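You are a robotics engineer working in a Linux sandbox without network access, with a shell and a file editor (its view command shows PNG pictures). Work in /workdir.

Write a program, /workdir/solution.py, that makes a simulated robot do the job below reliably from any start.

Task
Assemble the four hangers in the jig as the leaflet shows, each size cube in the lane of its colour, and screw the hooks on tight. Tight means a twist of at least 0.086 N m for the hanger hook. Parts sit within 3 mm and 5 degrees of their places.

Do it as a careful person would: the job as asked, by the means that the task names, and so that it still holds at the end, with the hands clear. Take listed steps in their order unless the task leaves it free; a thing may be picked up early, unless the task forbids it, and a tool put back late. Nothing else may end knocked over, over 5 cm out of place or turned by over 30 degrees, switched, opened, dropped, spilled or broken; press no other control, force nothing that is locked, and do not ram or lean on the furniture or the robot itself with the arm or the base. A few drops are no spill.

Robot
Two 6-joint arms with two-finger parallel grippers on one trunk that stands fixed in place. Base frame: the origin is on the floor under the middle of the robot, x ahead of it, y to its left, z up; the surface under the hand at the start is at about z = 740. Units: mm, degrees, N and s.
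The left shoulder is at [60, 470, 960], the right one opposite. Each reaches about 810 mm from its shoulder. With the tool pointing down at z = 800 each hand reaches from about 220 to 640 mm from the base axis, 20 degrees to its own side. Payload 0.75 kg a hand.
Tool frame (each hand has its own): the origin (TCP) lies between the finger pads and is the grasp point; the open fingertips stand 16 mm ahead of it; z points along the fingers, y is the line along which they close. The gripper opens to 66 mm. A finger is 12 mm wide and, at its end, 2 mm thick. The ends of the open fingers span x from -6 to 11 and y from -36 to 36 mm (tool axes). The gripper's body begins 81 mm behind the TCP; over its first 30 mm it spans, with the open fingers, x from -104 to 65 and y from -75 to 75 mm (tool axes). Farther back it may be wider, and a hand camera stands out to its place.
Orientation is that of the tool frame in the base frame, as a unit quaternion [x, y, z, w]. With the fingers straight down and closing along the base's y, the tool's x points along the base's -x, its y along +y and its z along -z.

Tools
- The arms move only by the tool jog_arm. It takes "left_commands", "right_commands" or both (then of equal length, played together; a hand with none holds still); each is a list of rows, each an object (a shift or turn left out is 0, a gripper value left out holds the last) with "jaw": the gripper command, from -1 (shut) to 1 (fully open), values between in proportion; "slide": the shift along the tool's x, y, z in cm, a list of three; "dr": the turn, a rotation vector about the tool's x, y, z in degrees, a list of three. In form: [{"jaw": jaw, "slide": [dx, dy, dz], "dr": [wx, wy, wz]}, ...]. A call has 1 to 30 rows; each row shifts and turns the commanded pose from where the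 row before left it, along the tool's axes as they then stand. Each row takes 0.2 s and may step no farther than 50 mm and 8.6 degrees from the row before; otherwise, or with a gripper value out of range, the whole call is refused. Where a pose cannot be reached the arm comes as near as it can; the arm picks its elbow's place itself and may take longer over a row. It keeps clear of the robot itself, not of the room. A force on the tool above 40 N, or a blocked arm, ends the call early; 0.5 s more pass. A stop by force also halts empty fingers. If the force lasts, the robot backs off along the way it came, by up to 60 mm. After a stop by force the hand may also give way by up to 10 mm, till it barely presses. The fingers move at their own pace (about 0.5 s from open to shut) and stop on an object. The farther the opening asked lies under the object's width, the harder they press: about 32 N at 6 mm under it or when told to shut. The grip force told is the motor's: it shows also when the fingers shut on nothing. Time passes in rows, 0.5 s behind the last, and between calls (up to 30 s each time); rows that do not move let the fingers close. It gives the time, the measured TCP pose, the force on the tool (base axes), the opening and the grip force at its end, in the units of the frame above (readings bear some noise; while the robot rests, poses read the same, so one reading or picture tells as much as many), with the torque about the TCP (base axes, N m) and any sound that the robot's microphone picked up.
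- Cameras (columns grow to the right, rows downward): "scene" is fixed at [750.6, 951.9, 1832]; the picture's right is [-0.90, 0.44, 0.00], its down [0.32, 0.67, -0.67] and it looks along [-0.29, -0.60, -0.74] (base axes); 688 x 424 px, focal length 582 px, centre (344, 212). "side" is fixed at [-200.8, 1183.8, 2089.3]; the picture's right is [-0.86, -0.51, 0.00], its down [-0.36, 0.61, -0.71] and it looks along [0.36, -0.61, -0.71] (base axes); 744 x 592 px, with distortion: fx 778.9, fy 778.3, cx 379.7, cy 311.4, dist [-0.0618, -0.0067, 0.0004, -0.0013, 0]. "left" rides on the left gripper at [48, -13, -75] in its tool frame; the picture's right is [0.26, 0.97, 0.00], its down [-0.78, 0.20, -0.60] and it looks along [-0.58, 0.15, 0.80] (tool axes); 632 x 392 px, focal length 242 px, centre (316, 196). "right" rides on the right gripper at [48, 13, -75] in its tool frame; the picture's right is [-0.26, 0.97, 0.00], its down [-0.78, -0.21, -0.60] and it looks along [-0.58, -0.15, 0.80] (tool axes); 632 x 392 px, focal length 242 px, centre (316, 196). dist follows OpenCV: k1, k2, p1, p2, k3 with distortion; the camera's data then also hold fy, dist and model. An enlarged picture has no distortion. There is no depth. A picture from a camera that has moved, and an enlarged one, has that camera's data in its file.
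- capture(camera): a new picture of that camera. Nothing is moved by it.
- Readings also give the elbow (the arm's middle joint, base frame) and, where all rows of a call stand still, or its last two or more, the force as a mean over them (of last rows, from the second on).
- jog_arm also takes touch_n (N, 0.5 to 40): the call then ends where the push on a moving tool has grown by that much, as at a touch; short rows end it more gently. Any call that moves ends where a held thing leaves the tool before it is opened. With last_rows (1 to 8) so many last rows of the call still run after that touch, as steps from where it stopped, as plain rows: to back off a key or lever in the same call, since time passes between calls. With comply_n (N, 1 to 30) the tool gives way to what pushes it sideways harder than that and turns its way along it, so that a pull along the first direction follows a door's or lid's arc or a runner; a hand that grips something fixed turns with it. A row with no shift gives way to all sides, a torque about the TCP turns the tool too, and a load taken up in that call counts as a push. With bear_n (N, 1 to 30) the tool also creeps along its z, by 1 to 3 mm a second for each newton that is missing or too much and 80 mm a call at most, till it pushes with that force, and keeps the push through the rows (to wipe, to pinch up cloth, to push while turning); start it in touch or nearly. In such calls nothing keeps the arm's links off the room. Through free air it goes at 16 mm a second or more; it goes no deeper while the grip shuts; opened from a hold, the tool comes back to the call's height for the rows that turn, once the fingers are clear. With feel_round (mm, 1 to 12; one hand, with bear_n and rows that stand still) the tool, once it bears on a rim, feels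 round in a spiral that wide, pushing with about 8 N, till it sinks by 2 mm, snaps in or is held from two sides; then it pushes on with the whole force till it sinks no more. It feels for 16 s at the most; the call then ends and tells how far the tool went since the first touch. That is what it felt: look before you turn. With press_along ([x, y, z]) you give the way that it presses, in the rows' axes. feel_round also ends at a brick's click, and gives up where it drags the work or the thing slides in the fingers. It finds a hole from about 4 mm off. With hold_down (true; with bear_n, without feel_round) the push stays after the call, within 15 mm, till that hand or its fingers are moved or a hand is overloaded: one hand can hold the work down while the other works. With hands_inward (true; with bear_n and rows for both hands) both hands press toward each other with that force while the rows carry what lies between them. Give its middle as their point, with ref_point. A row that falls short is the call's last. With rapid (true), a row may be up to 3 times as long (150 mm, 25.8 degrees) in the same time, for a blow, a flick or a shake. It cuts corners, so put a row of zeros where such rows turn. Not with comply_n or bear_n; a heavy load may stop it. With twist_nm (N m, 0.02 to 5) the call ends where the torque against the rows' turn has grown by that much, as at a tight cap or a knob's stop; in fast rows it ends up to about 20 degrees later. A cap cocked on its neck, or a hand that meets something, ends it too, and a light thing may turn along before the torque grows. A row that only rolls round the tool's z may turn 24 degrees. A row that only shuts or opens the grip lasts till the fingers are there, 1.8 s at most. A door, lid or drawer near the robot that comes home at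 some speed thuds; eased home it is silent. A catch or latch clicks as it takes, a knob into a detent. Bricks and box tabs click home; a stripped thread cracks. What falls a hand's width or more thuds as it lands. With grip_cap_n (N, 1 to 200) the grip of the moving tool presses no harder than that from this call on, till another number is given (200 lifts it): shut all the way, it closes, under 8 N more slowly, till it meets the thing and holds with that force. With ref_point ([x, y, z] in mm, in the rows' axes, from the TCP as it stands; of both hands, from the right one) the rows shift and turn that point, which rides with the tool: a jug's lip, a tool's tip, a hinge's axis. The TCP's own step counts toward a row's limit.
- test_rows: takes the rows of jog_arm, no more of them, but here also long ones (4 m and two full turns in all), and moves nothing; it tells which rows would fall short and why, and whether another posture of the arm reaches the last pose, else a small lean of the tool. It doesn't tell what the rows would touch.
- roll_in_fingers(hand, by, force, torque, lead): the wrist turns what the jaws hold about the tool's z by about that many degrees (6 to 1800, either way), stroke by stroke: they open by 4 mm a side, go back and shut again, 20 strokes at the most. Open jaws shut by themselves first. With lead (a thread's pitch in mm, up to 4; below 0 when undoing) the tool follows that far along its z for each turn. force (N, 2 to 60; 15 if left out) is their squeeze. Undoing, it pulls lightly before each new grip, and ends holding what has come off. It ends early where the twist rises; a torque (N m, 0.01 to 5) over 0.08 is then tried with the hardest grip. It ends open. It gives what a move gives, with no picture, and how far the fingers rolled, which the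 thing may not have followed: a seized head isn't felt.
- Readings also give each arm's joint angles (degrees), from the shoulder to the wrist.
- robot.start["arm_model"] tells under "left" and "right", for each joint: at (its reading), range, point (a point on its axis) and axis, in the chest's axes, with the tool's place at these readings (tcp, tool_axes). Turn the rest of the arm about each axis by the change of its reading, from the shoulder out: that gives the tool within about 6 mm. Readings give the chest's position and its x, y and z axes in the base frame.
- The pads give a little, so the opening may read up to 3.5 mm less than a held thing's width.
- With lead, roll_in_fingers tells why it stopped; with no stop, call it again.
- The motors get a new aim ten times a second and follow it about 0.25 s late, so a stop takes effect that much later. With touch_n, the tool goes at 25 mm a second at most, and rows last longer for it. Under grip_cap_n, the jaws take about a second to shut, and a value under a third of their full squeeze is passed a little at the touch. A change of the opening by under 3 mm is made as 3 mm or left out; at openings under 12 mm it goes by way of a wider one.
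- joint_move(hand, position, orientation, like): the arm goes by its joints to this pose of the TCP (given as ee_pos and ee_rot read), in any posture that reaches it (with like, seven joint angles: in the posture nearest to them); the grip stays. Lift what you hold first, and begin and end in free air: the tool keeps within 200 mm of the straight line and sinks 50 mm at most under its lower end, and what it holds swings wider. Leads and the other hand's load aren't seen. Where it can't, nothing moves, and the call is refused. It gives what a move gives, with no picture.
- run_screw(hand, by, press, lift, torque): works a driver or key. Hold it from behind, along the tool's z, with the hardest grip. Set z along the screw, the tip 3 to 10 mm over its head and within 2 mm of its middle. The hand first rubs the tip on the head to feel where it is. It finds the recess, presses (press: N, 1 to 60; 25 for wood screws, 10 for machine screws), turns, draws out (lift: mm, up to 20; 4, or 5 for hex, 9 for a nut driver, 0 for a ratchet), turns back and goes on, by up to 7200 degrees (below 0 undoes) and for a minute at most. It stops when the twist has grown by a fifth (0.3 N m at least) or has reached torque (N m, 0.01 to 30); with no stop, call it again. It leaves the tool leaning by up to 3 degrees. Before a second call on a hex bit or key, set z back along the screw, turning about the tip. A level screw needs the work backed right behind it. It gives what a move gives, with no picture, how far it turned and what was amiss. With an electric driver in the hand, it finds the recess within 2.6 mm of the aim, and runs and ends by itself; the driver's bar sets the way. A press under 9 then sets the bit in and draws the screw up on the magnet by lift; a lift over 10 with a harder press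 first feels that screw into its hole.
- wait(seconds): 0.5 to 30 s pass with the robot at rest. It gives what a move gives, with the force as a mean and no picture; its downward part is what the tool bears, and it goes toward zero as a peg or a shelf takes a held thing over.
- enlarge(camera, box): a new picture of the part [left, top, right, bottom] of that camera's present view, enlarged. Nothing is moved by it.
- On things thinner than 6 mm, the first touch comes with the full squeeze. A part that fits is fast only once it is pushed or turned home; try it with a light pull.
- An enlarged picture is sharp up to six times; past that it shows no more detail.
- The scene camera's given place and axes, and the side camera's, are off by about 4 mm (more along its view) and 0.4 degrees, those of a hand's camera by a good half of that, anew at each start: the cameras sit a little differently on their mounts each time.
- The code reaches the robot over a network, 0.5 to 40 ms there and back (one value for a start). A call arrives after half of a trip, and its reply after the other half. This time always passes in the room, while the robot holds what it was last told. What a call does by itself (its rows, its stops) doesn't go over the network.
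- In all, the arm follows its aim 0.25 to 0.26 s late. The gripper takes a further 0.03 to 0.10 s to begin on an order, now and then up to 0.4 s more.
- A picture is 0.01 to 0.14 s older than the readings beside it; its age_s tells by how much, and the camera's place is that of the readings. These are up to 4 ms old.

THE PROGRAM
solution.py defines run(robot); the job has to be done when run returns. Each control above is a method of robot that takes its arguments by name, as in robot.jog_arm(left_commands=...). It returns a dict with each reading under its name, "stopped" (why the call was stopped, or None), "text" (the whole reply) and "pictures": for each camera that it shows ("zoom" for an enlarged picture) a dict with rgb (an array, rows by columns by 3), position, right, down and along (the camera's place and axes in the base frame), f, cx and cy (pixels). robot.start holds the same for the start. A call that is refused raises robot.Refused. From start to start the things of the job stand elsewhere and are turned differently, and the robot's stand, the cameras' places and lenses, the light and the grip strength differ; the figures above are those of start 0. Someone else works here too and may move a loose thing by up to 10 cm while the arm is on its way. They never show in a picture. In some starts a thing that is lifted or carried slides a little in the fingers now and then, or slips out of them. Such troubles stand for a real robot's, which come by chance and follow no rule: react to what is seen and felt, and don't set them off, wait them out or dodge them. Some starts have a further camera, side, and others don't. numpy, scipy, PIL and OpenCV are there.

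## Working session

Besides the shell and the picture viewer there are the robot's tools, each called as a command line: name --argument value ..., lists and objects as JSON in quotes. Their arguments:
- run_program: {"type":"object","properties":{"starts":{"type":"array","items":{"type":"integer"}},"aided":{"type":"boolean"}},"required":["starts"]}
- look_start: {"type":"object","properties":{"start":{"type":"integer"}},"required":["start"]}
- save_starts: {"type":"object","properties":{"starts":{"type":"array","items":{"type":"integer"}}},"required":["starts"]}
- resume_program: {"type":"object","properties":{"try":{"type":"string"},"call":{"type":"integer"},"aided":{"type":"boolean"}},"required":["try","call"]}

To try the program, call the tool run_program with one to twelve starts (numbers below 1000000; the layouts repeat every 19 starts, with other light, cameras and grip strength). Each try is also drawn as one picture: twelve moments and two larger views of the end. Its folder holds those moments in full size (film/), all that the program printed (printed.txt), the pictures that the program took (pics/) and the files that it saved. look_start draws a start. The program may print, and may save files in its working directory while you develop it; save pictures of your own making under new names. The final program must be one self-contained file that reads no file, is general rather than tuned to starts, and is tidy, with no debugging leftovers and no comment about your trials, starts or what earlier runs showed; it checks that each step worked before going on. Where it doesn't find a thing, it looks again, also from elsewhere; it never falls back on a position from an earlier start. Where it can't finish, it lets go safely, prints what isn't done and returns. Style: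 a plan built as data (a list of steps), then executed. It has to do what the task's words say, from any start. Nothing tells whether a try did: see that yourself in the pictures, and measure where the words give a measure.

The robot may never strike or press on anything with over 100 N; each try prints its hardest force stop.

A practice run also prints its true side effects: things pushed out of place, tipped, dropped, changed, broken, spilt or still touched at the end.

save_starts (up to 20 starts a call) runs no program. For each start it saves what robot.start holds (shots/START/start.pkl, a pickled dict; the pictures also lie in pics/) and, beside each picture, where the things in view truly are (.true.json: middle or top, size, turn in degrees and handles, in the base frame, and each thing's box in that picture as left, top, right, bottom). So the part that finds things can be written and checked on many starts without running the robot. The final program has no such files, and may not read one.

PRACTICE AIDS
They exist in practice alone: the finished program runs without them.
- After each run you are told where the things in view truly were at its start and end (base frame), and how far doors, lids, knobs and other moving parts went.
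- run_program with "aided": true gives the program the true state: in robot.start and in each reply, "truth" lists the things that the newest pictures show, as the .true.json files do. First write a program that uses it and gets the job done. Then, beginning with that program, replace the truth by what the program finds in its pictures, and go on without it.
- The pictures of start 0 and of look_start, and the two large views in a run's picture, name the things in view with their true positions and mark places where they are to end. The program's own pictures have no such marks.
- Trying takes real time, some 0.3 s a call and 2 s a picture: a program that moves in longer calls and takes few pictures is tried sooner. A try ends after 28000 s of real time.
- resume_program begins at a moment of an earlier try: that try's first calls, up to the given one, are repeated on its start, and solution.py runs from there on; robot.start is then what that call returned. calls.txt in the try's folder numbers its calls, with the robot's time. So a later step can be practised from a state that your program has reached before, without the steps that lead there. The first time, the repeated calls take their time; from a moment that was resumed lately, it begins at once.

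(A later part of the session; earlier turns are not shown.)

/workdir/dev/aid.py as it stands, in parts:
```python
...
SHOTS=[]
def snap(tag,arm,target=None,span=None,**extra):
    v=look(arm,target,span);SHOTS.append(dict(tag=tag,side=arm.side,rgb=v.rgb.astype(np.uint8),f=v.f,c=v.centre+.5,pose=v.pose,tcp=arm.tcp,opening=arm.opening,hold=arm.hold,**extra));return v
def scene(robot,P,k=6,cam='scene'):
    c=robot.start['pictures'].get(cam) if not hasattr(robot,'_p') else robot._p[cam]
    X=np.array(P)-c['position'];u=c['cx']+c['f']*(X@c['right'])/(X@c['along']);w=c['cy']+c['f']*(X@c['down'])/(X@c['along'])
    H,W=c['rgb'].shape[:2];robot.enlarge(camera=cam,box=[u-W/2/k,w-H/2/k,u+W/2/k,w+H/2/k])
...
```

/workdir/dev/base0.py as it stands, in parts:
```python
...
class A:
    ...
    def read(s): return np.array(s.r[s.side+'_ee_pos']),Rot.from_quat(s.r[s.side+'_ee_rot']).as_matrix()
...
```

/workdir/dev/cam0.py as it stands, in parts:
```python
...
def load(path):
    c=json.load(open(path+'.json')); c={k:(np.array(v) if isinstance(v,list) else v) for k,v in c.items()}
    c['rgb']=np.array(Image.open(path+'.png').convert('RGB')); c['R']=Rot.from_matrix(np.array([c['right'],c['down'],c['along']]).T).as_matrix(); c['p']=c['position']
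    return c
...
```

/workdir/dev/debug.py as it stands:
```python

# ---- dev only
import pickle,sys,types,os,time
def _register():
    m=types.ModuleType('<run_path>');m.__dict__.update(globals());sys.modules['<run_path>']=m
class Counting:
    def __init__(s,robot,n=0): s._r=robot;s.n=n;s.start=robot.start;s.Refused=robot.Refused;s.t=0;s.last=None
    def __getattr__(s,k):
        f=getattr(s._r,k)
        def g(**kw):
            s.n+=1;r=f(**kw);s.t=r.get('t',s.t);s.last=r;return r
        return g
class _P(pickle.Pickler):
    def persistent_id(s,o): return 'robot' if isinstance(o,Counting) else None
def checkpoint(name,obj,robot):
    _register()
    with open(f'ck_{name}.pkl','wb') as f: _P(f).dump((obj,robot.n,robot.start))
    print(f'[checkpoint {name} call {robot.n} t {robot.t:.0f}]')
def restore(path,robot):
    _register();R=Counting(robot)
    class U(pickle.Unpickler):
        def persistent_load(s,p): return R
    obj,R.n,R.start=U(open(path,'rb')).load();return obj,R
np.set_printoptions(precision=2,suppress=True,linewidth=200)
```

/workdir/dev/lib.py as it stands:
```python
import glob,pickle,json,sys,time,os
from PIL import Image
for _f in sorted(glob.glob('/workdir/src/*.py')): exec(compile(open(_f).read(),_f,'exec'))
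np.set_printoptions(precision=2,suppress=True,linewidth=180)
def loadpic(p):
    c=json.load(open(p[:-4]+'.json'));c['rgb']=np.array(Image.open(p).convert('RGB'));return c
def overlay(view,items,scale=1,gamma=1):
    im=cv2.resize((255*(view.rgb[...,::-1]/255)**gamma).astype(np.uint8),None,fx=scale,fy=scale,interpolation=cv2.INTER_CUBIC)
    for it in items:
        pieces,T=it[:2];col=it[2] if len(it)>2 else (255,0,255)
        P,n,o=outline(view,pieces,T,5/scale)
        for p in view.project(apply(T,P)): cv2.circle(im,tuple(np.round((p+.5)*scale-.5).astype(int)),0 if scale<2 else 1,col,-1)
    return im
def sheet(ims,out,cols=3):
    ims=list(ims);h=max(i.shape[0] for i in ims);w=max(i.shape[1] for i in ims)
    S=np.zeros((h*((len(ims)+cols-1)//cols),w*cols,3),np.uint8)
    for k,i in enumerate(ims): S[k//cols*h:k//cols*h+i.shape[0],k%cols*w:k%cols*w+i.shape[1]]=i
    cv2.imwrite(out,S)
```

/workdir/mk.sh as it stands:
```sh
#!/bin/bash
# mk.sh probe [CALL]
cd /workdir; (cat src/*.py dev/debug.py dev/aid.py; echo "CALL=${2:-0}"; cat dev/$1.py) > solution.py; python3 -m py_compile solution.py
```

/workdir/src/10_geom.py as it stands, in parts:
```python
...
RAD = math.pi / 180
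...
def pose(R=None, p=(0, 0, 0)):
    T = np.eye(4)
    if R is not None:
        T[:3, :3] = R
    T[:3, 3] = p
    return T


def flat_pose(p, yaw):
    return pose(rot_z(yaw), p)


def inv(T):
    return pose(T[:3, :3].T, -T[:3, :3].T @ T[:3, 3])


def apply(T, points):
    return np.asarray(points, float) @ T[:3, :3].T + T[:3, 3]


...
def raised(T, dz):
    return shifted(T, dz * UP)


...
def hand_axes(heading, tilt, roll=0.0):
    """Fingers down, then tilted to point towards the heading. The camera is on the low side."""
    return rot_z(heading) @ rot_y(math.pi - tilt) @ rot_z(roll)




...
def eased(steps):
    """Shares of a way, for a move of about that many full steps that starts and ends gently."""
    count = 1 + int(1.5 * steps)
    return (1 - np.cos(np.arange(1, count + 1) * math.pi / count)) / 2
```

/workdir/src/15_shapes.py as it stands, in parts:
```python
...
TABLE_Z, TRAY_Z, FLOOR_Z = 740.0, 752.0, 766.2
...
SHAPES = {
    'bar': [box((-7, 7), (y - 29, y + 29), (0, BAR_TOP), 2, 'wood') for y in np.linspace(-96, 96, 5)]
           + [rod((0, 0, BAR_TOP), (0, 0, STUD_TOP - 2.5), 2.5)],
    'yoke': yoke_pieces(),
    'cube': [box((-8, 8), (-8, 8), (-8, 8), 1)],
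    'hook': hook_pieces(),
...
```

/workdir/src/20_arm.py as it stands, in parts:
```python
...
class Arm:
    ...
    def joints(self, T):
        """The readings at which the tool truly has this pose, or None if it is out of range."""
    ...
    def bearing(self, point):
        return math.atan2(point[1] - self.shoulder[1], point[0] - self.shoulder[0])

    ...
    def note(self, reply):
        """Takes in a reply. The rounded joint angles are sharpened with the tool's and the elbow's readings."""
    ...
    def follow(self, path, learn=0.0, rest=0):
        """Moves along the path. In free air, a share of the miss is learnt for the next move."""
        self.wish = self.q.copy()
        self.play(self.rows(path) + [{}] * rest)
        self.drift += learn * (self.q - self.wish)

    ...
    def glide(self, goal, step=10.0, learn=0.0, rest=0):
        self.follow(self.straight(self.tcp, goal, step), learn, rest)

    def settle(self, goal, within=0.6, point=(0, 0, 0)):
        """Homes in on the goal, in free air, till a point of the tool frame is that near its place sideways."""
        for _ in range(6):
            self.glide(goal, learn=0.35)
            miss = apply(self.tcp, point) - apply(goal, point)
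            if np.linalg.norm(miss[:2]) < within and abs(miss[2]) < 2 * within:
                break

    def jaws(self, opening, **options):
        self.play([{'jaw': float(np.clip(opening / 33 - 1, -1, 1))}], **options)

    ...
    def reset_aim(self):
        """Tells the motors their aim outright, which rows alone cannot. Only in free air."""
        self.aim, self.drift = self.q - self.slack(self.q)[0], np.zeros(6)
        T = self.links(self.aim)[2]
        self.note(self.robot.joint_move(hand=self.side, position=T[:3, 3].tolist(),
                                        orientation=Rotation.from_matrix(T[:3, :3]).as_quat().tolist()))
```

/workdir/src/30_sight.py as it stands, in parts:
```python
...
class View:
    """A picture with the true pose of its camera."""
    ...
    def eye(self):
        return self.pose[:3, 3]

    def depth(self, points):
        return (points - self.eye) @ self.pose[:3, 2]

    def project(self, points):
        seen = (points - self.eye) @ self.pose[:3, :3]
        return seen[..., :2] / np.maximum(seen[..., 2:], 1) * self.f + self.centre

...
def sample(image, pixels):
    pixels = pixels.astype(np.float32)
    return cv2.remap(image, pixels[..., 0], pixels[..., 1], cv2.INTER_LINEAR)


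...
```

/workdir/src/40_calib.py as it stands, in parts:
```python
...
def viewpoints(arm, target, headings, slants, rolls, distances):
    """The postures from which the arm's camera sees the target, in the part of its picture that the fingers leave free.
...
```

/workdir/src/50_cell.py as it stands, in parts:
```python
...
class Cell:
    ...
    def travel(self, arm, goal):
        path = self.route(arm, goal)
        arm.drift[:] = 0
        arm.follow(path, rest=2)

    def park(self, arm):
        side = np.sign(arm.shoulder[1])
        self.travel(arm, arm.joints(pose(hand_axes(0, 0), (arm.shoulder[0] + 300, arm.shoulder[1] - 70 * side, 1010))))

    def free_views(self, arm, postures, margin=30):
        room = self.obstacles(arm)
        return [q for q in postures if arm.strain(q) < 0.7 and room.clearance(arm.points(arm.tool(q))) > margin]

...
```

resume_program --try "014_start7" --call 236 --aided true

```text
start 7: the program ran to its end; ended at 516 s after 116 calls; force stops 0; side effects: none; picture: runs/016_start7/film.png
truly, at the start (base frame, mm): hanger jig middle [415.0, -70.0, 771.0], turned -90.0 degrees; hanger bar middle [385.0, 233.0, 799.0], turned -90.0 degrees; hanger yoke middle [385.0, -373.0, 781.0], turned -90.0 degrees; red size cube middle [276.0, 255.0, 760.0], turned -94.0 degrees; hanger bar middle [440.0, 233.0, 799.0], turned -90.0 degrees; hanger yoke middle [440.0, -373.0, 781.0], turned -90.0 degrees; yellow size cube middle [370.0, 386.0, 748.0], turned 120.0 degrees; hanger bar middle [495.0, 233.0, 799.0], turned -90.0 degrees; hanger yoke middle [495.0, -373.0, 781.0], turned -90.0 degrees; green size cube middle [353.0, 234.0, 760.0], turned 39.0 degrees; hanger bar middle [550.0, 233.0, 799.0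], turned -90.0 degrees; hanger yoke middle [550.0, -373.0, 781.0], turned -90.0 degrees; blue size cube middle [237.0, 162.0, 748.0], turned 9.0 degrees; hanger hook middle [305.0, -275.0, 789.0], turned 0.0 degrees; hanger hook middle [305.0, -343.0, 789.0], turned 0.0 degrees; hanger hook middle [305.0, -411.0, 789.0], turned 0.0 degrees
truly, at the end (base frame, mm): hanger jig middle [415.0, -70.0, 771.0], turned -90.0 degrees; hanger bar middle [380.0, -69.0, 813.0], turned -90.0 degrees; hanger yoke middle [380.0, -69.0, 807.0], turned -90.0 degrees; red size cube middle [310.0, -71.0, 844.0], turned 90.0 degrees; hanger bar middle [310.0, -70.0, 813.0], turned -90.0 degrees; hanger yoke middle [310.0, -70.0, 807.0], turned -90.0 degrees; yellow size cube middle [370.0, 386.0, 748.0], turned 120.0 degrees; hanger bar middle [495.0, 233.0, 799.0], turned -90.0 degrees; hanger yoke middle [495.0, -373.0, 781.0], turned -90.0 degrees; green size cube middle [380.0, -70.0, 844.0], turned -90.0 degrees; hanger bar middle [550.0, 233.0, 799.0], turned -90.0 degrees; hanger yoke middle [550.0, -373.0, 781.0], turned -90.0 degrees; blue size cube middle [237.0, 162.0, 748.0], turned 9.0 degrees; hanger hook middle [380.0, -69.0, 889.0], turned -25.0 degrees; hanger hook middle [305.0, -343.0, 789.0], turned 0.0 degrees; hanger hook middle [305.0, -411.0, 789.0], turned 0.0 degrees
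0.0, 0.0], [0.0, 1.0, 0.0], [0.0, 0.0, 1.0]]
    ([380.0, -70.0, 894.0], -90.0, 0)
stroke 1 [ 0.6 -0.7  4.5] [ 2.2  2.4 -0.6] [-0.13 -0.05 -0.02] 52 None None
stroke 1 [ 0.7 -0.9  4.1] [ 2.8  3.3 -0.6] [-0.03  0.08  0.04] 141 None None
    ([380.0, -69.0, 893.0], 91.0, 0)
stroke 2 [ 0.6 -0.7  4.3] [ 3.4  2.3 -0.8] [-0.08 -0.03  0.02] 52 None None
stroke 2 [-0.5 -1.   4.1] [ 3.3  2.7 -1.1] [-0.07  0.06  0.04] 141 None None
    ([380.0, -70.0, 893.0], -88.0, 0)
stroke 3 [ 1.  -0.2  4.3] [ 1.8  3.1 -0.2] [-0.13  0.02 -0.03] 51 None None
stroke 3 [ 0.5 -0.3  4.2] [ 1.   2.2 -2.1] [-0.09  0.02  0.05] 141 None None
    ([380.0, -69.0, 893.0], 92.0, 0)
stroke 4 [-0.1 -0.3  4.3] [2.3 2.7 0.7] [-0.04 -0.01  0.05] 51 None None
stroke 4 [ 0.1 -0.5  4.2] [ 3.6  3.7 -1.8] [-0.05  0.03  0.05] 141 None None
    ([380.0, -70.0, 892.0], -87.0, 0)
stroke 5 [ 1.4 -0.3  4.7] [ 2.   1.7 -1.1] [-0.14 -0.01  0.01] 51 None None
stroke 5 [ 1.9 -1.8  4.4] [0.5 0.6 0.3] [-0.01  0.05  0.04] 141 None None
    ([380.0, -69.0, 892.0], 94.0, 0)
stroke 6 [ 0.7 -0.4  4.6] [ 1.7  2.4 -0.2] [-0.12  0.06  0.02] 51 None None
stroke 6 [ 0.3 -0.7  4.4] [ 1.5  1.9 -1.6] [0.03 0.04 0.03] 141 None None
    ([380.0, -70.0, 891.0], -85.0, 0)
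stroke 7 [ 1.1 -0.3  3.9] [ 1.8  1.9 -1. ] [-0.07 -0.04  0.03] 51 None None
stroke 7 [ 1.  -1.9  3.7] [ 1.1  0.7 -0.1] [-0.05  0.2   0.01] 141 None None
    ([380.0, -69.0, 891.0], 95.0, 0)
stroke 8 [ 0.8 -0.6  3.5] [ 3.   3.  -1.1] [-0.06  0.02 -0.05] 51 None None
stroke 8 [ 0.5 -1.2  3.2] [ 2.4  2.3 -1. ] [-0.04  0.    0.  ] 141 None None
    ([380.0, -70.0, 891.0], -84.0, 0)
stroke 9 [-0.1 -0.1  2.9] [2.9 3.  0.1] [-0.14  0.02  0.03] 51 None None
stroke 9 [-0.6 -0.7  2.9] [ 2.2  2.8 -0.8] [-0.04  0.    0.  ] 141 None None
    ([380.0, -70.0, 890.0], 97.0, 0)
stroke 10 [ 0.4 -0.4  1.6] [ 1.8  2.4 -2.1] [ 0.02 -0.06  0.06] 51 None None
stroke 10 [-0.2 -1.2  1.1] [ 3.9  2.5 -1.6] [-0.03  0.07  0.07] 141 None None
    ([380.0, -70.0, 890.0], -83.0, 0)
stroke 11 [-0.1 -0.6  1.2] [ 2.   2.8 -2. ] [-0.07  0.   -0.03] 51 None None
stroke 11 [ 0.1 -0.5  0.7] [ 0.6  0.4 -1.5] [-0.01 -0.01  0.05] 141 None None
    ([380.0, -69.0, 889.0], 98.0, 0)
stroke 12 [ 0.2 -0.3  1.9] [2.9 3.7 0.2] [-0.13  0.03  0.03] 51 None None
stroke 12 [ 0.2 -0.7  1.8] [-0.1  0.8  1.5] [-0.08  0.06 -0.13] 100 stopped in row 7 (right hand): the torque grew by the amount asked; the commanded pose is now the measured one None
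    ([380.0, -69.0, 889.0], -25.0, 0)
[checkpoint tight call 352 t 516]
```

```bash
cd /workdir; cat > dev/probe5.py <<'E'
def tr_of(robot,name,near):
    r=robot.capture(camera='scene');c=[t for t in r['truth'] if name in t['name']]
    t=min(c,key=lambda t:np.linalg.norm(np.array(t['centre'][:2])-near[:2]));return t['centre'],t['yaw'],t.get('tilt')
def run(robot):
  try:
    (C,hooks,W,T),robot=restore('/workdir/runs/016_start7/ck_tight.pkl',robot);L,R=C.arms
    axis=apply(T,R.hold[:3,3]);R.load=None
    print(R.upper,R.fore,R.hand)
    R.glide(raised(R.tcp,75));R.reset_aim()
    F=pose(hand_axes(155*RAD,0),axis+(0,0,79))
    q=R.joints(raised(F,20));R.follow([R.q+s*(q-R.q) for s in eased(24)]);R.settle(raised(F,20));snap('fork',R);R.settle(F);snap('fork',R)
    R.jaws(0);print('gap',R.opening);snap('fork',R);scene(robot,axis+(0,0,50))
    for k in range(40):
        r=robot.jog_arm(right_commands=[{'dr':[0,0,4]},{},{},{}]);R.note(r)
        print(k,round(R.q[5]/RAD,1),R.moment,R.opening,r['right_gripper_force'],r['stopped'],[v for k_,v in r.items() if 'sound' in k_ or 'hear' in k_],tr_of(robot,'hook',axis)[1:] if k%3==0 else '')
    print(list(r));print(r['text'][:300])
  finally: pickle.dump(SHOTS,open('shots.pkl','wb'))
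E
./mk.sh probe5
```

```text
(no output)
```

resume_program --try "016_start7" --call 352 --aided true

```text
start 7: the program ran to its end; ended at 588 s after 67 calls; force stops 0; side effects: hg hook0 is still touched; picture: runs/017_start7/film.png
truly, at the start (base frame, mm): hanger jig middle [415.0, -70.0, 771.0], turned -90.0 degrees; hanger bar middle [385.0, 233.0, 799.0], turned -90.0 degrees; hanger yoke middle [385.0, -373.0, 781.0], turned -90.0 degrees; red size cube middle [276.0, 255.0, 760.0], turned -94.0 degrees; hanger bar middle [440.0, 233.0, 799.0], turned -90.0 degrees; hanger yoke middle [440.0, -373.0, 781.0], turned -90.0 degrees; yellow size cube middle [370.0, 386.0, 748.0], turned 120.0 degrees; hanger bar middle [495.0, 233.0, 799.0], turned -90.0 degrees; hanger yoke middle [495.0, -373.0, 781.0], turned -90.0 degrees; green size cube middle [353.0, 234.0, 760.0], turned 39.0 degrees; hanger bar middle [550.0, 233.0, 799.0], turned -90.0 degrees; hanger yoke middle [550.0, -373.0, 781.0], turned -90.0 degrees; blue size cube middle [237.0, 162.0, 748.0], turned 9.0 degrees; hanger hook middle [305.0, -275.0, 789.0], turned 0.0 degrees; hanger hook middle [305.0, -343.0, 789.0], turned 0.0 degrees; hanger hook middle [305.0, -411.0, 789.0], turned 0.0 degrees
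truly, at the end (base frame, mm): hanger jig middle [415.0, -69.0, 771.0], turned -90.0 degrees; hanger bar middle [381.0, -68.0, 813.0], turned -91.0 degrees; hanger yoke middle [380.0, -68.0, 807.0], turned -91.0 degrees; red size cube middle [310.0, -70.0, 844.0], turned 90.0 degrees; hanger bar middle [310.0, -69.0, 813.0], turned -90.0 degrees; hanger yoke middle [310.0, -69.0, 807.0], turned -90.0 degrees; yellow size cube middle [370.0, 386.0, 748.0], turned 120.0 degrees; hanger bar middle [495.0, 233.0, 799.0], turned -90.0 degrees; hanger yoke middle [495.0, -373.0, 781.0], turned -90.0 degrees; green size cube middle [380.0, -69.0, 844.0], turned -90.0 degrees; hanger bar middle [550.0, 233.0, 799.0], turned -90.0 degrees; hanger yoke middle [550.0, -373.0, 781.0], turned -90.0 degrees; blue size cube middle [237.0, 162.0, 748.0], turned 9.0 degrees; hanger hook middle [381.0, -68.0, 889.0], turned -140.0 degrees; hanger hook middle [305.0, -343.0, 789.0], turned 0.0 degrees; hanger hook middle [305.0, -411.0, 789.0], turned 0.0 degrees
1.0 [ 0.05 -0.16  0.24] 3.0 33.2 None [] 
6 -77.3 [-0.04 -0.08  0.26] 3.0 33.5 None [] (-47.0, 1)
7 -73.6 [-0.07 -0.1   0.34] 3.0 32.9 None [] 
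8 -69.7 [-0.08 -0.06  0.35] 3.2 32.2 None [] 
9 -65.8 [-0.14 -0.06  0.35] 3.2 33.7 None [] (-57.0, 1)
10 -62.2 [-0.1  -0.09  0.39] 3.5 33.2 None [] 
11 -57.8 [ 0.07 -0.09  0.39] 3.5 32.4 None [] 
12 -54.3 [-0.02 -0.11  0.43] 3.8 33.0 None [] (-66.0, 1)
13 -50.5 [-0.12 -0.07  0.49] 4.1 33.2 None [] 
14 -46.7 [-0.07 -0.09  0.5 ] 4.3 33.0 None [] 
15 -42.7 [-0.1  0.   0.5] 4.9 32.7 None [] (-73.0, 1)
16 -38.8 [-0.02 -0.04  0.52] 5.1 33.1 None [] 
17 -34.8 [ 0.05 -0.09  0.53] 5.7 33.0 None [] 
18 -31.0 [-0.08 -0.09  0.53] 5.9 33.1 None [] (-80.0, 1)
19 -27.3 [ 0.04 -0.13  0.62] 6.2 33.5 None [] 
20 -23.5 [ 0.   -0.13  0.59] 6.5 33.4 None [] 
21 -19.6 [-0.04 -0.08  0.61] 7.0 33.2 None [] (-88.0, 1)
22 -15.8 [ 0.03 -0.05  0.64] 7.3 33.1 None [] 
23 -11.9 [-0.03 -0.07  0.68] 7.3 33.0 None [] 
24 -7.9 [-0.04 -0.09  0.72] 7.8 33.1 None [] (-96.0, 1)
25 -4.2 [-0.03 -0.09  0.75] 8.1 32.9 None [] 
26 -0.2 [ 0.02 -0.04  0.7 ] 8.1 33.4 None [] 
27 3.5 [-0.02 -0.07  0.79] 8.4 32.8 None [] (-105.0, 1)
28 7.3 [ 0.03 -0.13  0.75] 8.6 33.2 None [] 
29 11.4 [-0.01 -0.11  0.81] 8.9 32.9 None [] 
30 14.9 [ 0.   -0.12  0.82] 9.2 32.6 None [] (-114.0, 1)
31 18.9 [-0.03 -0.11  0.9 ] 9.5 33.0 None [] 
32 22.5 [ 0.   -0.16  0.97] 9.7 33.0 None [] 
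33 26.4 [-0.06 -0.07  0.94] 10.0 33.5 None [] (-122.0, 1)
34 30.2 [-0.03 -0.12  0.95] 10.3 32.9 None [] 
35 34.1 [-0.04 -0.1   0.98] 10.5 32.9 None [] 
36 37.7 [-0.05 -0.13  0.99] 10.8 33.7 None [] (-131.0, 1)
37 41.5 [-0.01 -0.14  1.09] 11.1 33.1 None [] 
38 45.3 [-0.03 -0.11  1.1 ] 11.3 32.9 None [] 
39 49.1 [-0.06 -0.1   1.12] 11.6 32.7 None [] (-140.0, 1)
['stopped', 'text', 't', 'left_ee_pos', 'left_ee_rot', 'left_ft_force', 'left_mean force', 'left_moment', 'left_finger_gap', 'left_gripper_force', 'left_joint angles', 'left_elbow', 'right_ee_pos', 'right_ee_rot', 'right_ft_force', 'right_mean force', 'right_moment', 'right_finger_gap', 'right_gripper_force', 'right_joint angles', 'right_elbow', "right joints allow a turn about the tool's z of", 'chest position', 'chest axes', 'truth', 'pictures']
t: 588.3
left_ee_pos: [349.8, 402.7, 1012.7]
left_ee_rot: [0.01, 1.0, -0.006, -0.018]
left_ft_force: [-0.3, -0.7, 0.0]
left_mean force: [-0.04, 0.04, 0.01]
left_moment: [0.03, 0.03, 0.02]
left_finger_gap: 28.4
left_gripper_force: 0.0
left_joint angles: [12.3, -9.6, 0.0, 109.8, 1.1, 81.7, 10.9]
left_
```

```bash
cd /workdir; cat >> dev/lib.py <<'E'
def view_of(s):
    return View(dict(rgb=s['rgb'],f=s['f'],cx=s['c'][0],cy=s['c'][1]),s['pose'],np.eye(4))
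def shots(run): return pickle.load(open(f'/workdir/runs/{run}/shots.pkl','rb'))
def rectify(v,T,xs,ys,res=.5):
    X,Y=np.meshgrid(np.arange(*xs,res),np.arange(*ys,res));P=apply(T,np.stack([X,Y,0*X],-1))
    im=sample(v.rgb,v.project(P));im[v.depth(P)<10]=0;return im[::-1,:,::-1].astype(np.uint8).copy()
def ticks(im,xs,ys,res,step=10):
    H=im.shape[0]
    for x in range(int(math.ceil(xs[0]/step))*step,int(xs[1]),step):
        for y in range(int(math.ceil(ys[0]/step))*step,int(ys[1]),step):
            p=(int(round((x-xs[0])/res)),H-1-int(round((y-ys[0])/res)));cv2.circle(im,p,1,(255,0,255) if x%50 or y%50 else (255,255,0),-1)
            if x%50==0 and y%50==0: cv2.putText(im,f'{x},{y}',(p[0]+2,p[1]-2),0,.35,(255,0,0),1)
    return im
E
cat > /tmp/a.py <<'E'
exec(open('/workdir/dev/lib.py').read())
S=shots('013_start7');S2=shots('014_start7')
W=flat_pose((419.99,-72.44,FLOOR_Z),-0.297*RAD)@inv(flat_pose((415,-70,FLOOR_Z),0))
Y=lambda x,y,z:(SHAPES['yoke'],W@flat_pose((x,y,z),0))
ims=[overlay(view_of(S[i]),[Y(x,-373,752) for x in (385,440,495,550)][k:]+([Y(380,-70,FLOOR_Z+12)] if i>22 else []),1.5) for i,k in((16,0),(24,1),(23,1))]
ims.append(overlay(view_of(S2[16]),[(SHAPES['hook'],W@flat_pose((305,y,752),0)) for y in(-275,-343,-411,-479)],1.5))
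sheet(ims,'/tmp/m.png',2)
E
python3 /tmp/a.py
```

```text
(no output)
```

View /tmp/m.png

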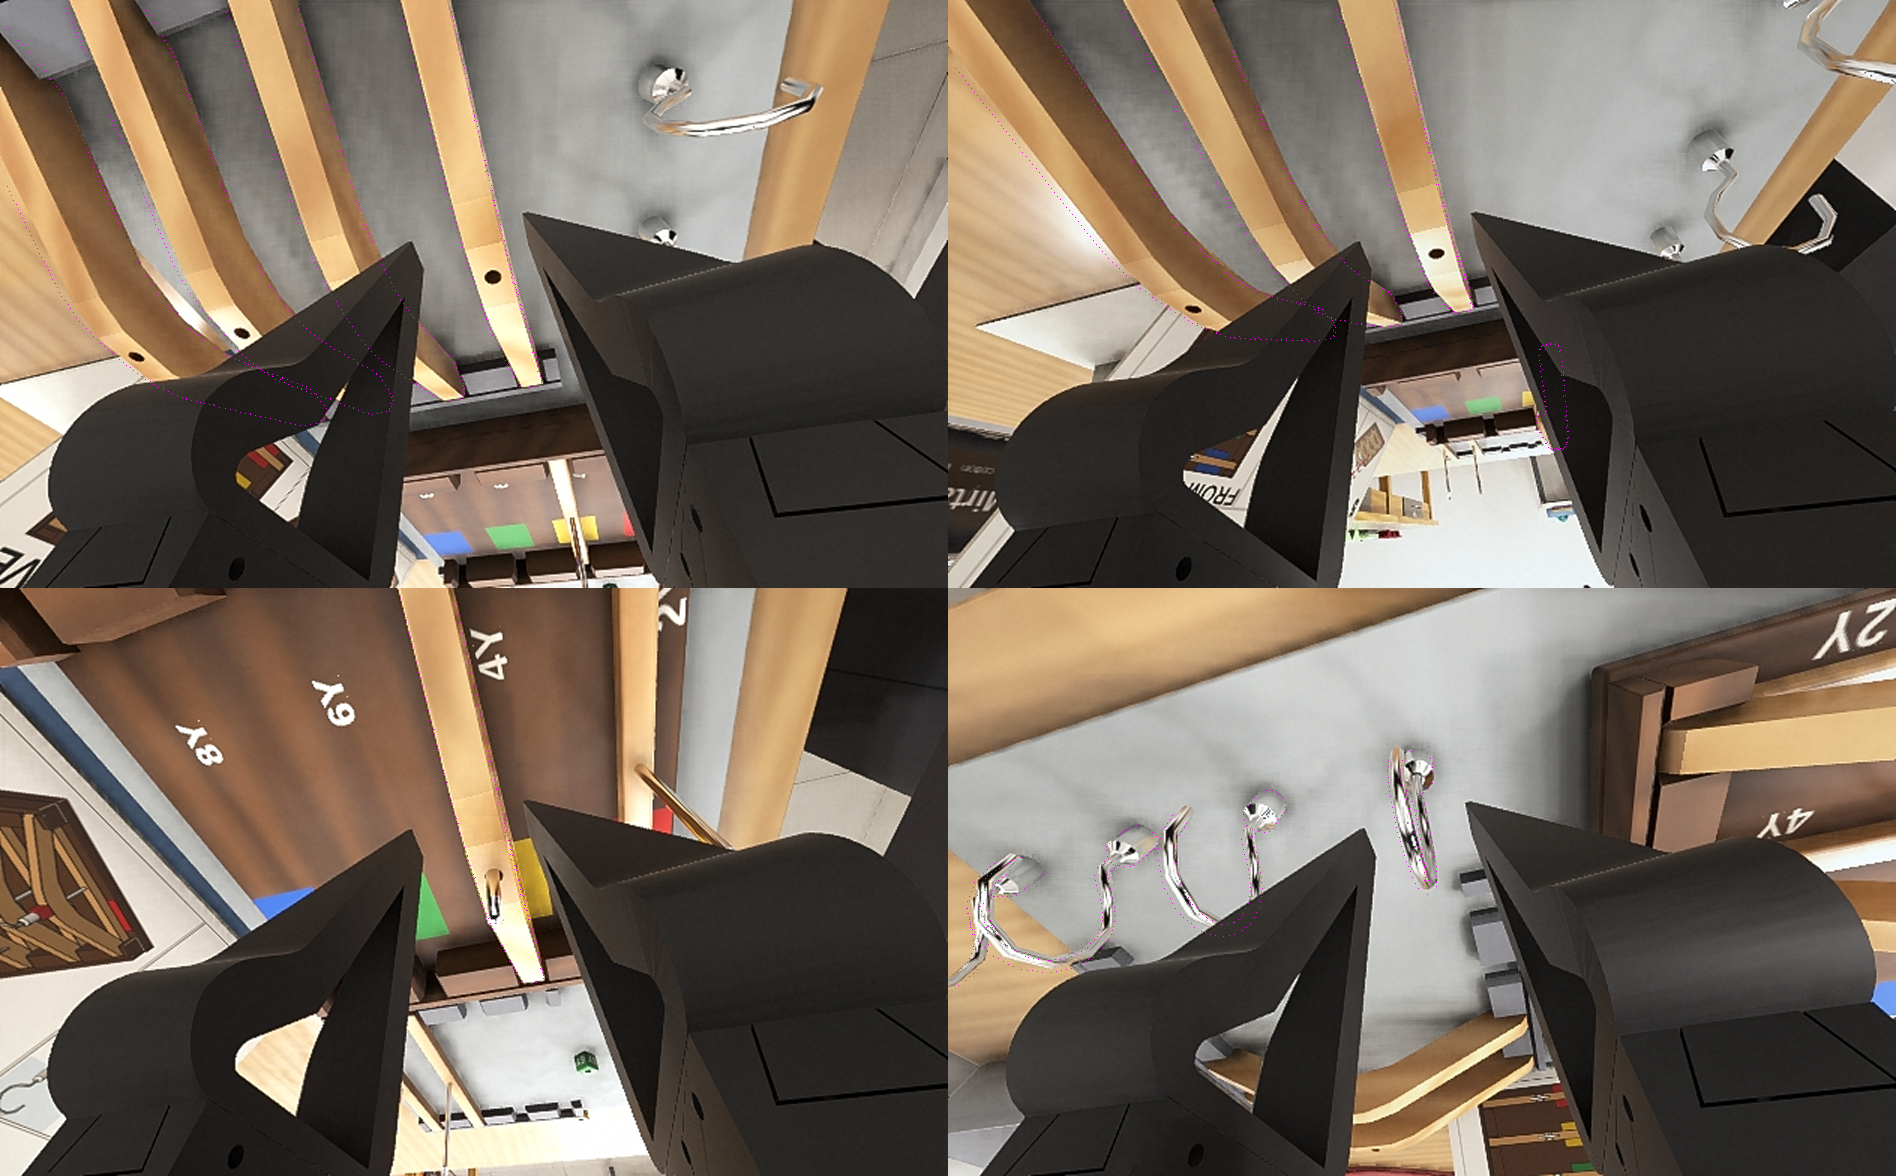

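```bash
cd /workdir; cat > dev/probe6.py <<'E'
def shoot(C,arm,tag,P,hs,sl,ds,span=None):
    P=np.array(P,float);b=arm.bearing(P)/RAD
    o=C.free_views(arm,viewpoints(arm,P,[h-b for h in hs],sl,(0,-20,20,-45,45,-90,90),ds),20)
    if not o: print('no view',tag);return
    try: C.travel(arm,o[0])
    except Trouble as e: print(tag,e);return
    snap(tag,arm);
    if span: snap(tag+'z',arm,P,span)
def run(robot):
  try:
    (C,hooks,W,T),robot=restore('/workdir/runs/016_start7/ck_tight.pkl',robot);L,R=C.arms
    R.load=None;hooks[0].pose=W@flat_pose((380,-70,852),-25*RAD)
    R.glide(raised(R.tcp,110));R.reset_aim();R.jaws(0);L.jaws(0)
    w=lambda *p:apply(W,p)
    shoot(C,R,'yoke',w(488,-373,785),(0,),(55,50,45,40),(220,260),170)
    shoot(C,R,'yoke2',w(488,-440,785),(0,),(55,50,45,40),(170,220),100)
    shoot(C,R,'hook',w(305,-479,790),(90,),(65,60,55,50,45),(170,200,230),90)
    shoot(C,R,'hook2',w(305,-343,790),(-90,),(65,60,55,50,45),(170,200,230),90)
    shoot(C,R,'rackA',w(450,-490,760),(90,0),(0,10),(220,260))
    shoot(C,R,'rackB',w(450,-255,760),(90,0),(0,10),(220,260))
    shoot(C,R,'rackC',w(420,-255,760),(0,20),(50,45,40),(200,240),100)
    shoot(C,R,'far',w(600,-400,760),(0,),(20,30),(300,350))
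    shoot(C,R,'stud',w(310,-70,850),(45,60),(70,65,60,55),(160,200),40)
    C.park(R)
    shoot(C,L,'rackD',w(450,115,760),(-90,0),(0,10),(220,260))
    shoot(C,L,'rackE',w(450,350,760),(-90,0),(0,10),(220,260))
    shoot(C,L,'rackF',w(420,350,760),(0,20),(50,45,40),(200,240),100)
    shoot(C,L,'bar',w(495,233,800),(0,),(55,50,45,40),(200,240),120)
    shoot(C,L,'farL',w(600,100,760),(-20,),(20,30),(300,350))
    shoot(C,L,'near',w(260,200,750),(-20,),(0,10),(300,350))
  finally: pickle.dump(SHOTS,open('shots.pkl','wb'))
E
./mk.sh probe6
```

```text
(no output)
```

resume_program --try "016_start7" --call 352 --aided true

```text
start 7: the program ran to its end; ended at 615 s after 47 calls; force stops 0; side effects: none; picture: runs/018_start7/film.png
truly, at the start (base frame, mm): hanger jig middle [415.0, -70.0, 771.0], turned -90.0 degrees; hanger bar middle [385.0, 233.0, 799.0], turned -90.0 degrees; hanger yoke middle [385.0, -373.0, 781.0], turned -90.0 degrees; red size cube middle [276.0, 255.0, 760.0], turned -94.0 degrees; hanger bar middle [440.0, 233.0, 799.0], turned -90.0 degrees; hanger yoke middle [440.0, -373.0, 781.0], turned -90.0 degrees; yellow size cube middle [370.0, 386.0, 748.0], turned 120.0 degrees; hanger bar middle [495.0, 233.0, 799.0], turned -90.0 degrees; hanger yoke middle [495.0, -373.0, 781.0], turned -90.0 degrees; green size cube middle [353.0, 234.0, 760.0], turned 39.0 degrees; hanger bar middle [550.0, 233.0, 799.0], turned -90.0 degrees; hanger yoke middle [550.0, -373.0, 781.0], turned -90.0 degrees; blue size cube middle [237.0, 162.0, 748.0], turned 9.0 degrees; hanger hook middle [305.0, -275.0, 789.0], turned 0.0 degrees; hanger hook middle [305.0, -343.0, 789.0], turned 0.0 degrees; hanger hook middle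 [305.0, -411.0, 789.0], turned 0.0 degrees
truly, at the end (base frame, mm): hanger jig middle [415.0, -70.0, 771.0], turned -90.0 degrees; hanger bar middle [380.0, -69.0, 813.0], turned -90.0 degrees; hanger yoke middle [380.0, -69.0, 807.0], turned -90.0 degrees; red size cube middle [310.0, -71.0, 844.0], turned 90.0 degrees; hanger bar middle [310.0, -70.0, 813.0], turned -90.0 degrees; hanger yoke middle [310.0, -70.0, 807.0], turned -90.0 degrees; yellow size cube middle [370.0, 386.0, 748.0], turned 120.0 degrees; hanger bar middle [495.0, 233.0, 799.0], turned -90.0 degrees; hanger yoke middle [495.0, -373.0, 781.0], turned -90.0 degrees; green size cube middle [380.0, -70.0, 844.0], turned -90.0 degrees; hanger bar middle [550.0, 233.0, 799.0], turned -90.0 degrees; hanger yoke middle [550.0, -373.0, 781.0], turned -90.0 degrees; blue size cube middle [237.0, 162.0, 748.0], turned 9.0 degrees; hanger hook middle [380.0, -69.0, 889.0], turned -25.0 degrees; hanger hook middle [305.0, -343.0, 789.0], turned 0.0 degrees; hanger hook middle [305.0, -411.0, 789.0], turned 0.0 degrees
```

```bash
cd /workdir; cat runs/018_start7/printed.txt; cat > /tmp/a.py <<'E'
exec(open('/workdir/dev/lib.py').read())
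S={s['tag']:view_of(s) for s in shots('018_start7')};print(list(S))
W=flat_pose((419.99,-72.44,FLOOR_Z),-0.297*RAD)@inv(flat_pose((415,-70,FLOOR_Z),0))
YZ=np.array([[0,0,1],[1,0,0],[0,1,0.]]);XZ=np.array([[1,0,0],[0,0,-1],[0,1,0.]])
def R(tag,T,xs,ys,res): return ticks(rectify(S[tag],W@T,xs,ys,res),xs,ys,res)
a=R('yokez',pose(YZ,(488,-373,752)),(-140,140),(-10,70),.16)
b=np.hstack([R(t,pose(XZ,(305,y,752)),(-30,30),(-5,80),.1) for t,y in(('hookz',-479),('hook2z',-343)) if t in S])
sheet([a,b],'/tmp/m.png',1)
E
python3 /tmp/a.py
```

```text
['yoke', 'yokez', 'yoke2', 'yoke2z', 'hook', 'hookz', 'hook2', 'hook2z', 'rackA', 'rackB', 'rackC', 'rackCz', 'far', 'stud', 'studz', 'rackD', 'rackE', 'rackF', 'rackFz', 'bar', 'barz', 'farL', 'near']
```

View /tmp/m.png

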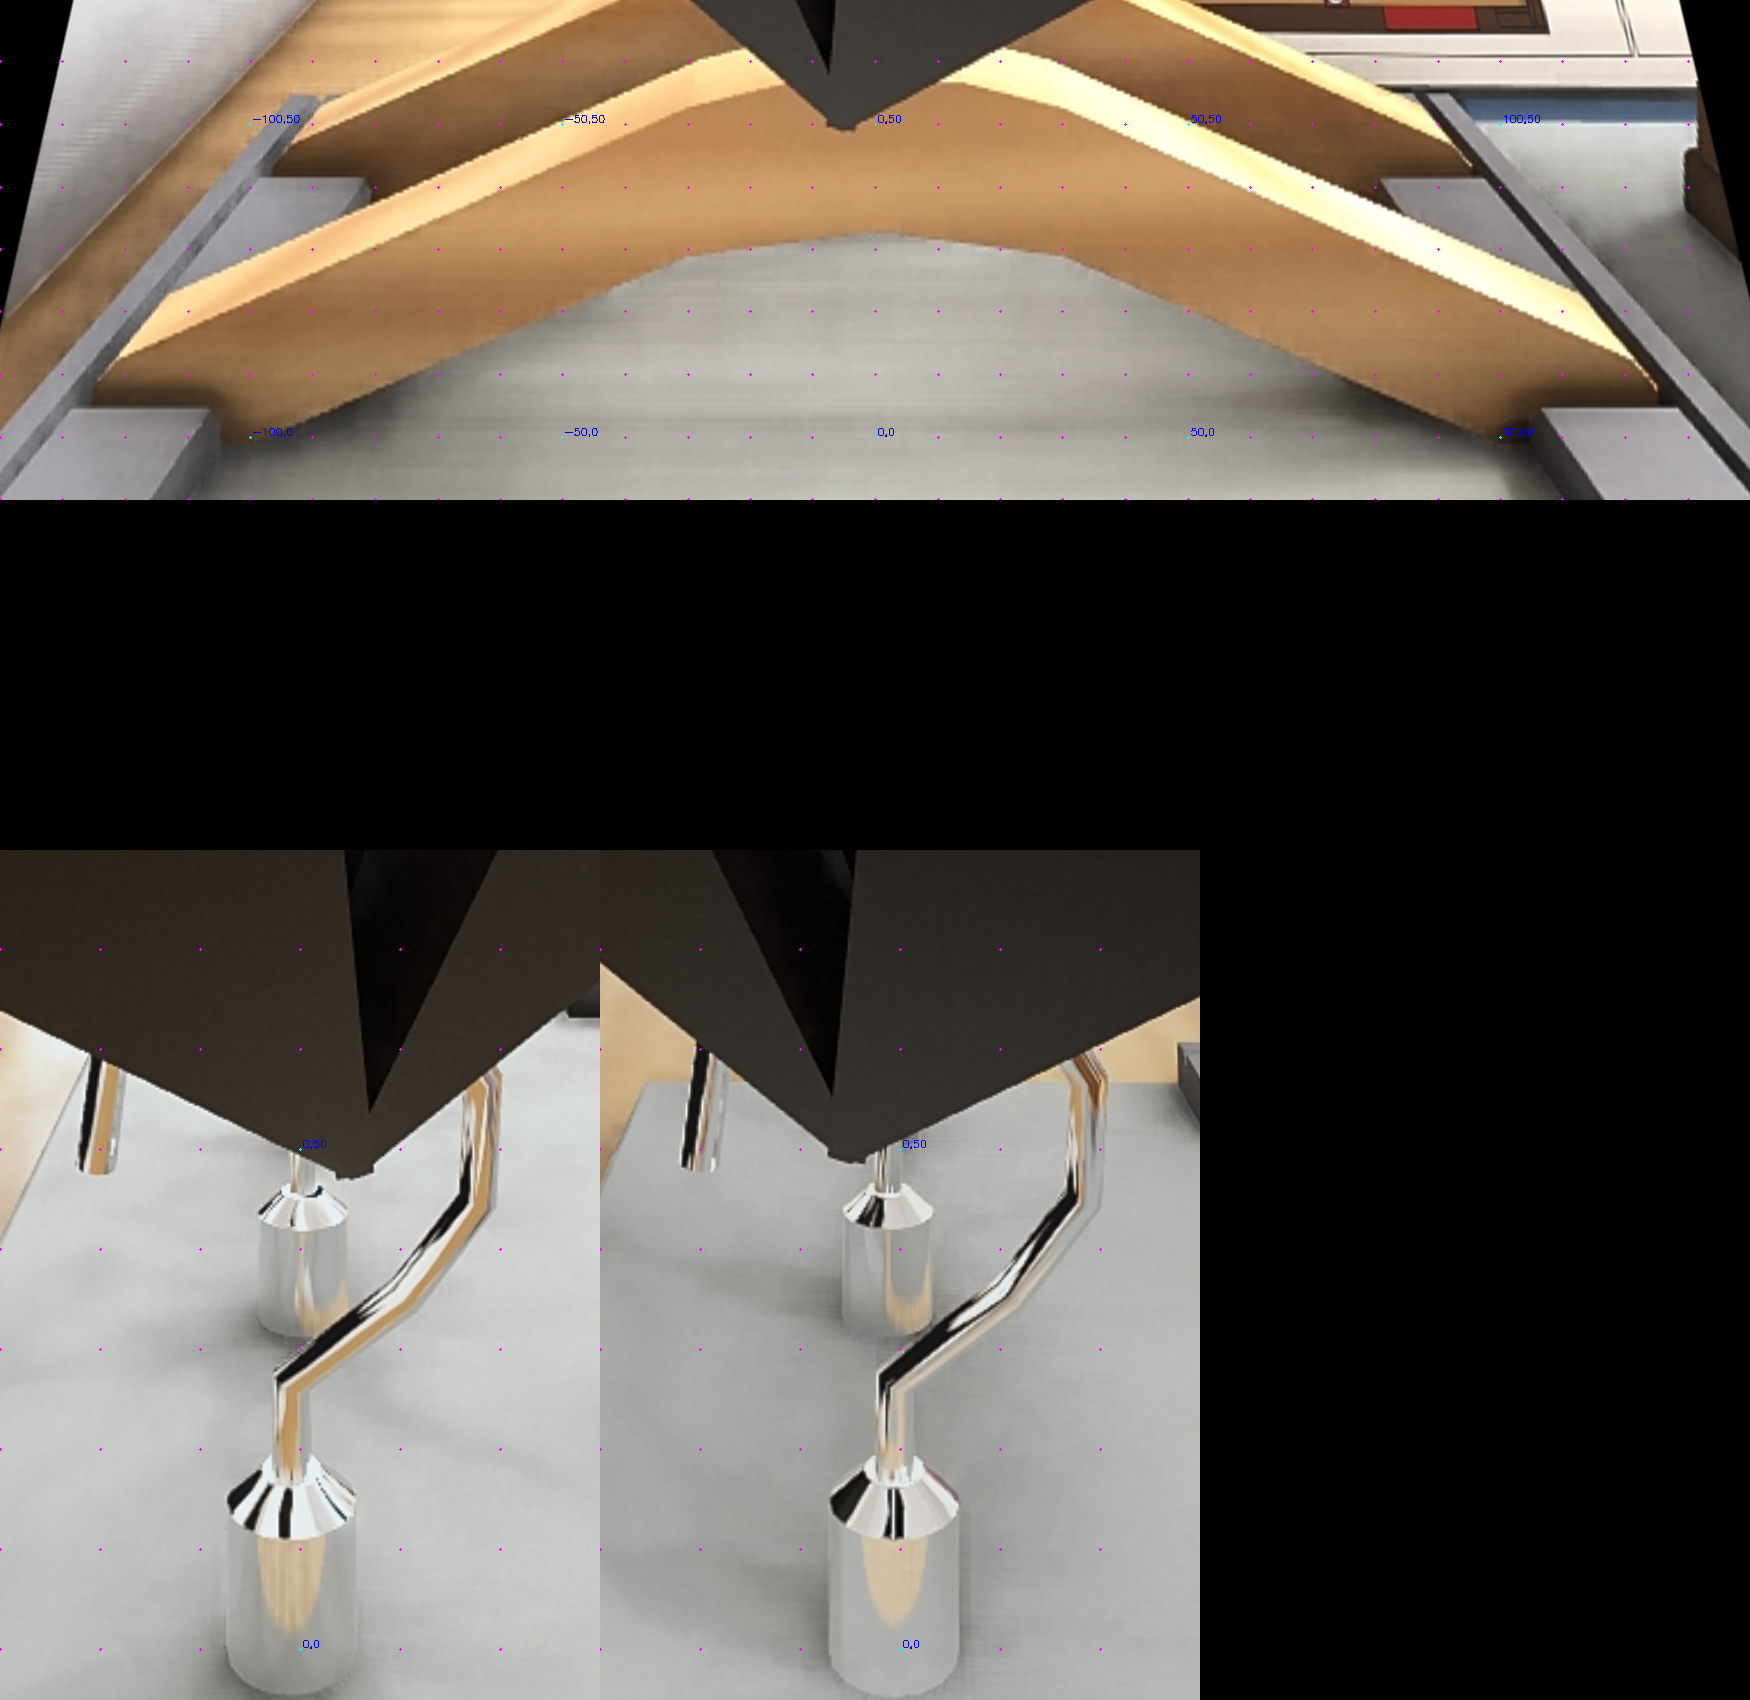

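```bash
cd /workdir; cat > /tmp/a.py <<'E'
exec(open('/workdir/dev/lib.py').read())
S={s['tag']:view_of(s) for s in shots('018_start7')}
W=flat_pose((419.99,-72.44,FLOOR_Z),-0.297*RAD)@inv(flat_pose((415,-70,FLOOR_Z),0))
def R(tag,z,xs,ys,res): return ticks(rectify(S[tag],W@pose(None,(0,0,z)),xs,ys,res),xs,ys,res)
ims=[R('rackA',760,(230,620),(-560,-440),.42),R('rackB',760,(230,620),(-300,-180),.42),R('rackD',760,(230,620),(50,170),.42),R('rackE',760,(230,620),(290,410),.42)]
sheet(ims,'/tmp/a.png',2)
sheet([S[t].rgb[...,::-1].astype(np.uint8) for t in('rackCz','rackFz','studz','barz','far','farL')],'/tmp/b.png',3)
sheet([cv2.imread('/tmp/a.png'),cv2.imread('/tmp/b.png')],'/tmp/m.png',1)
E
python3 /tmp/a.py
```

```text
(no output)
```

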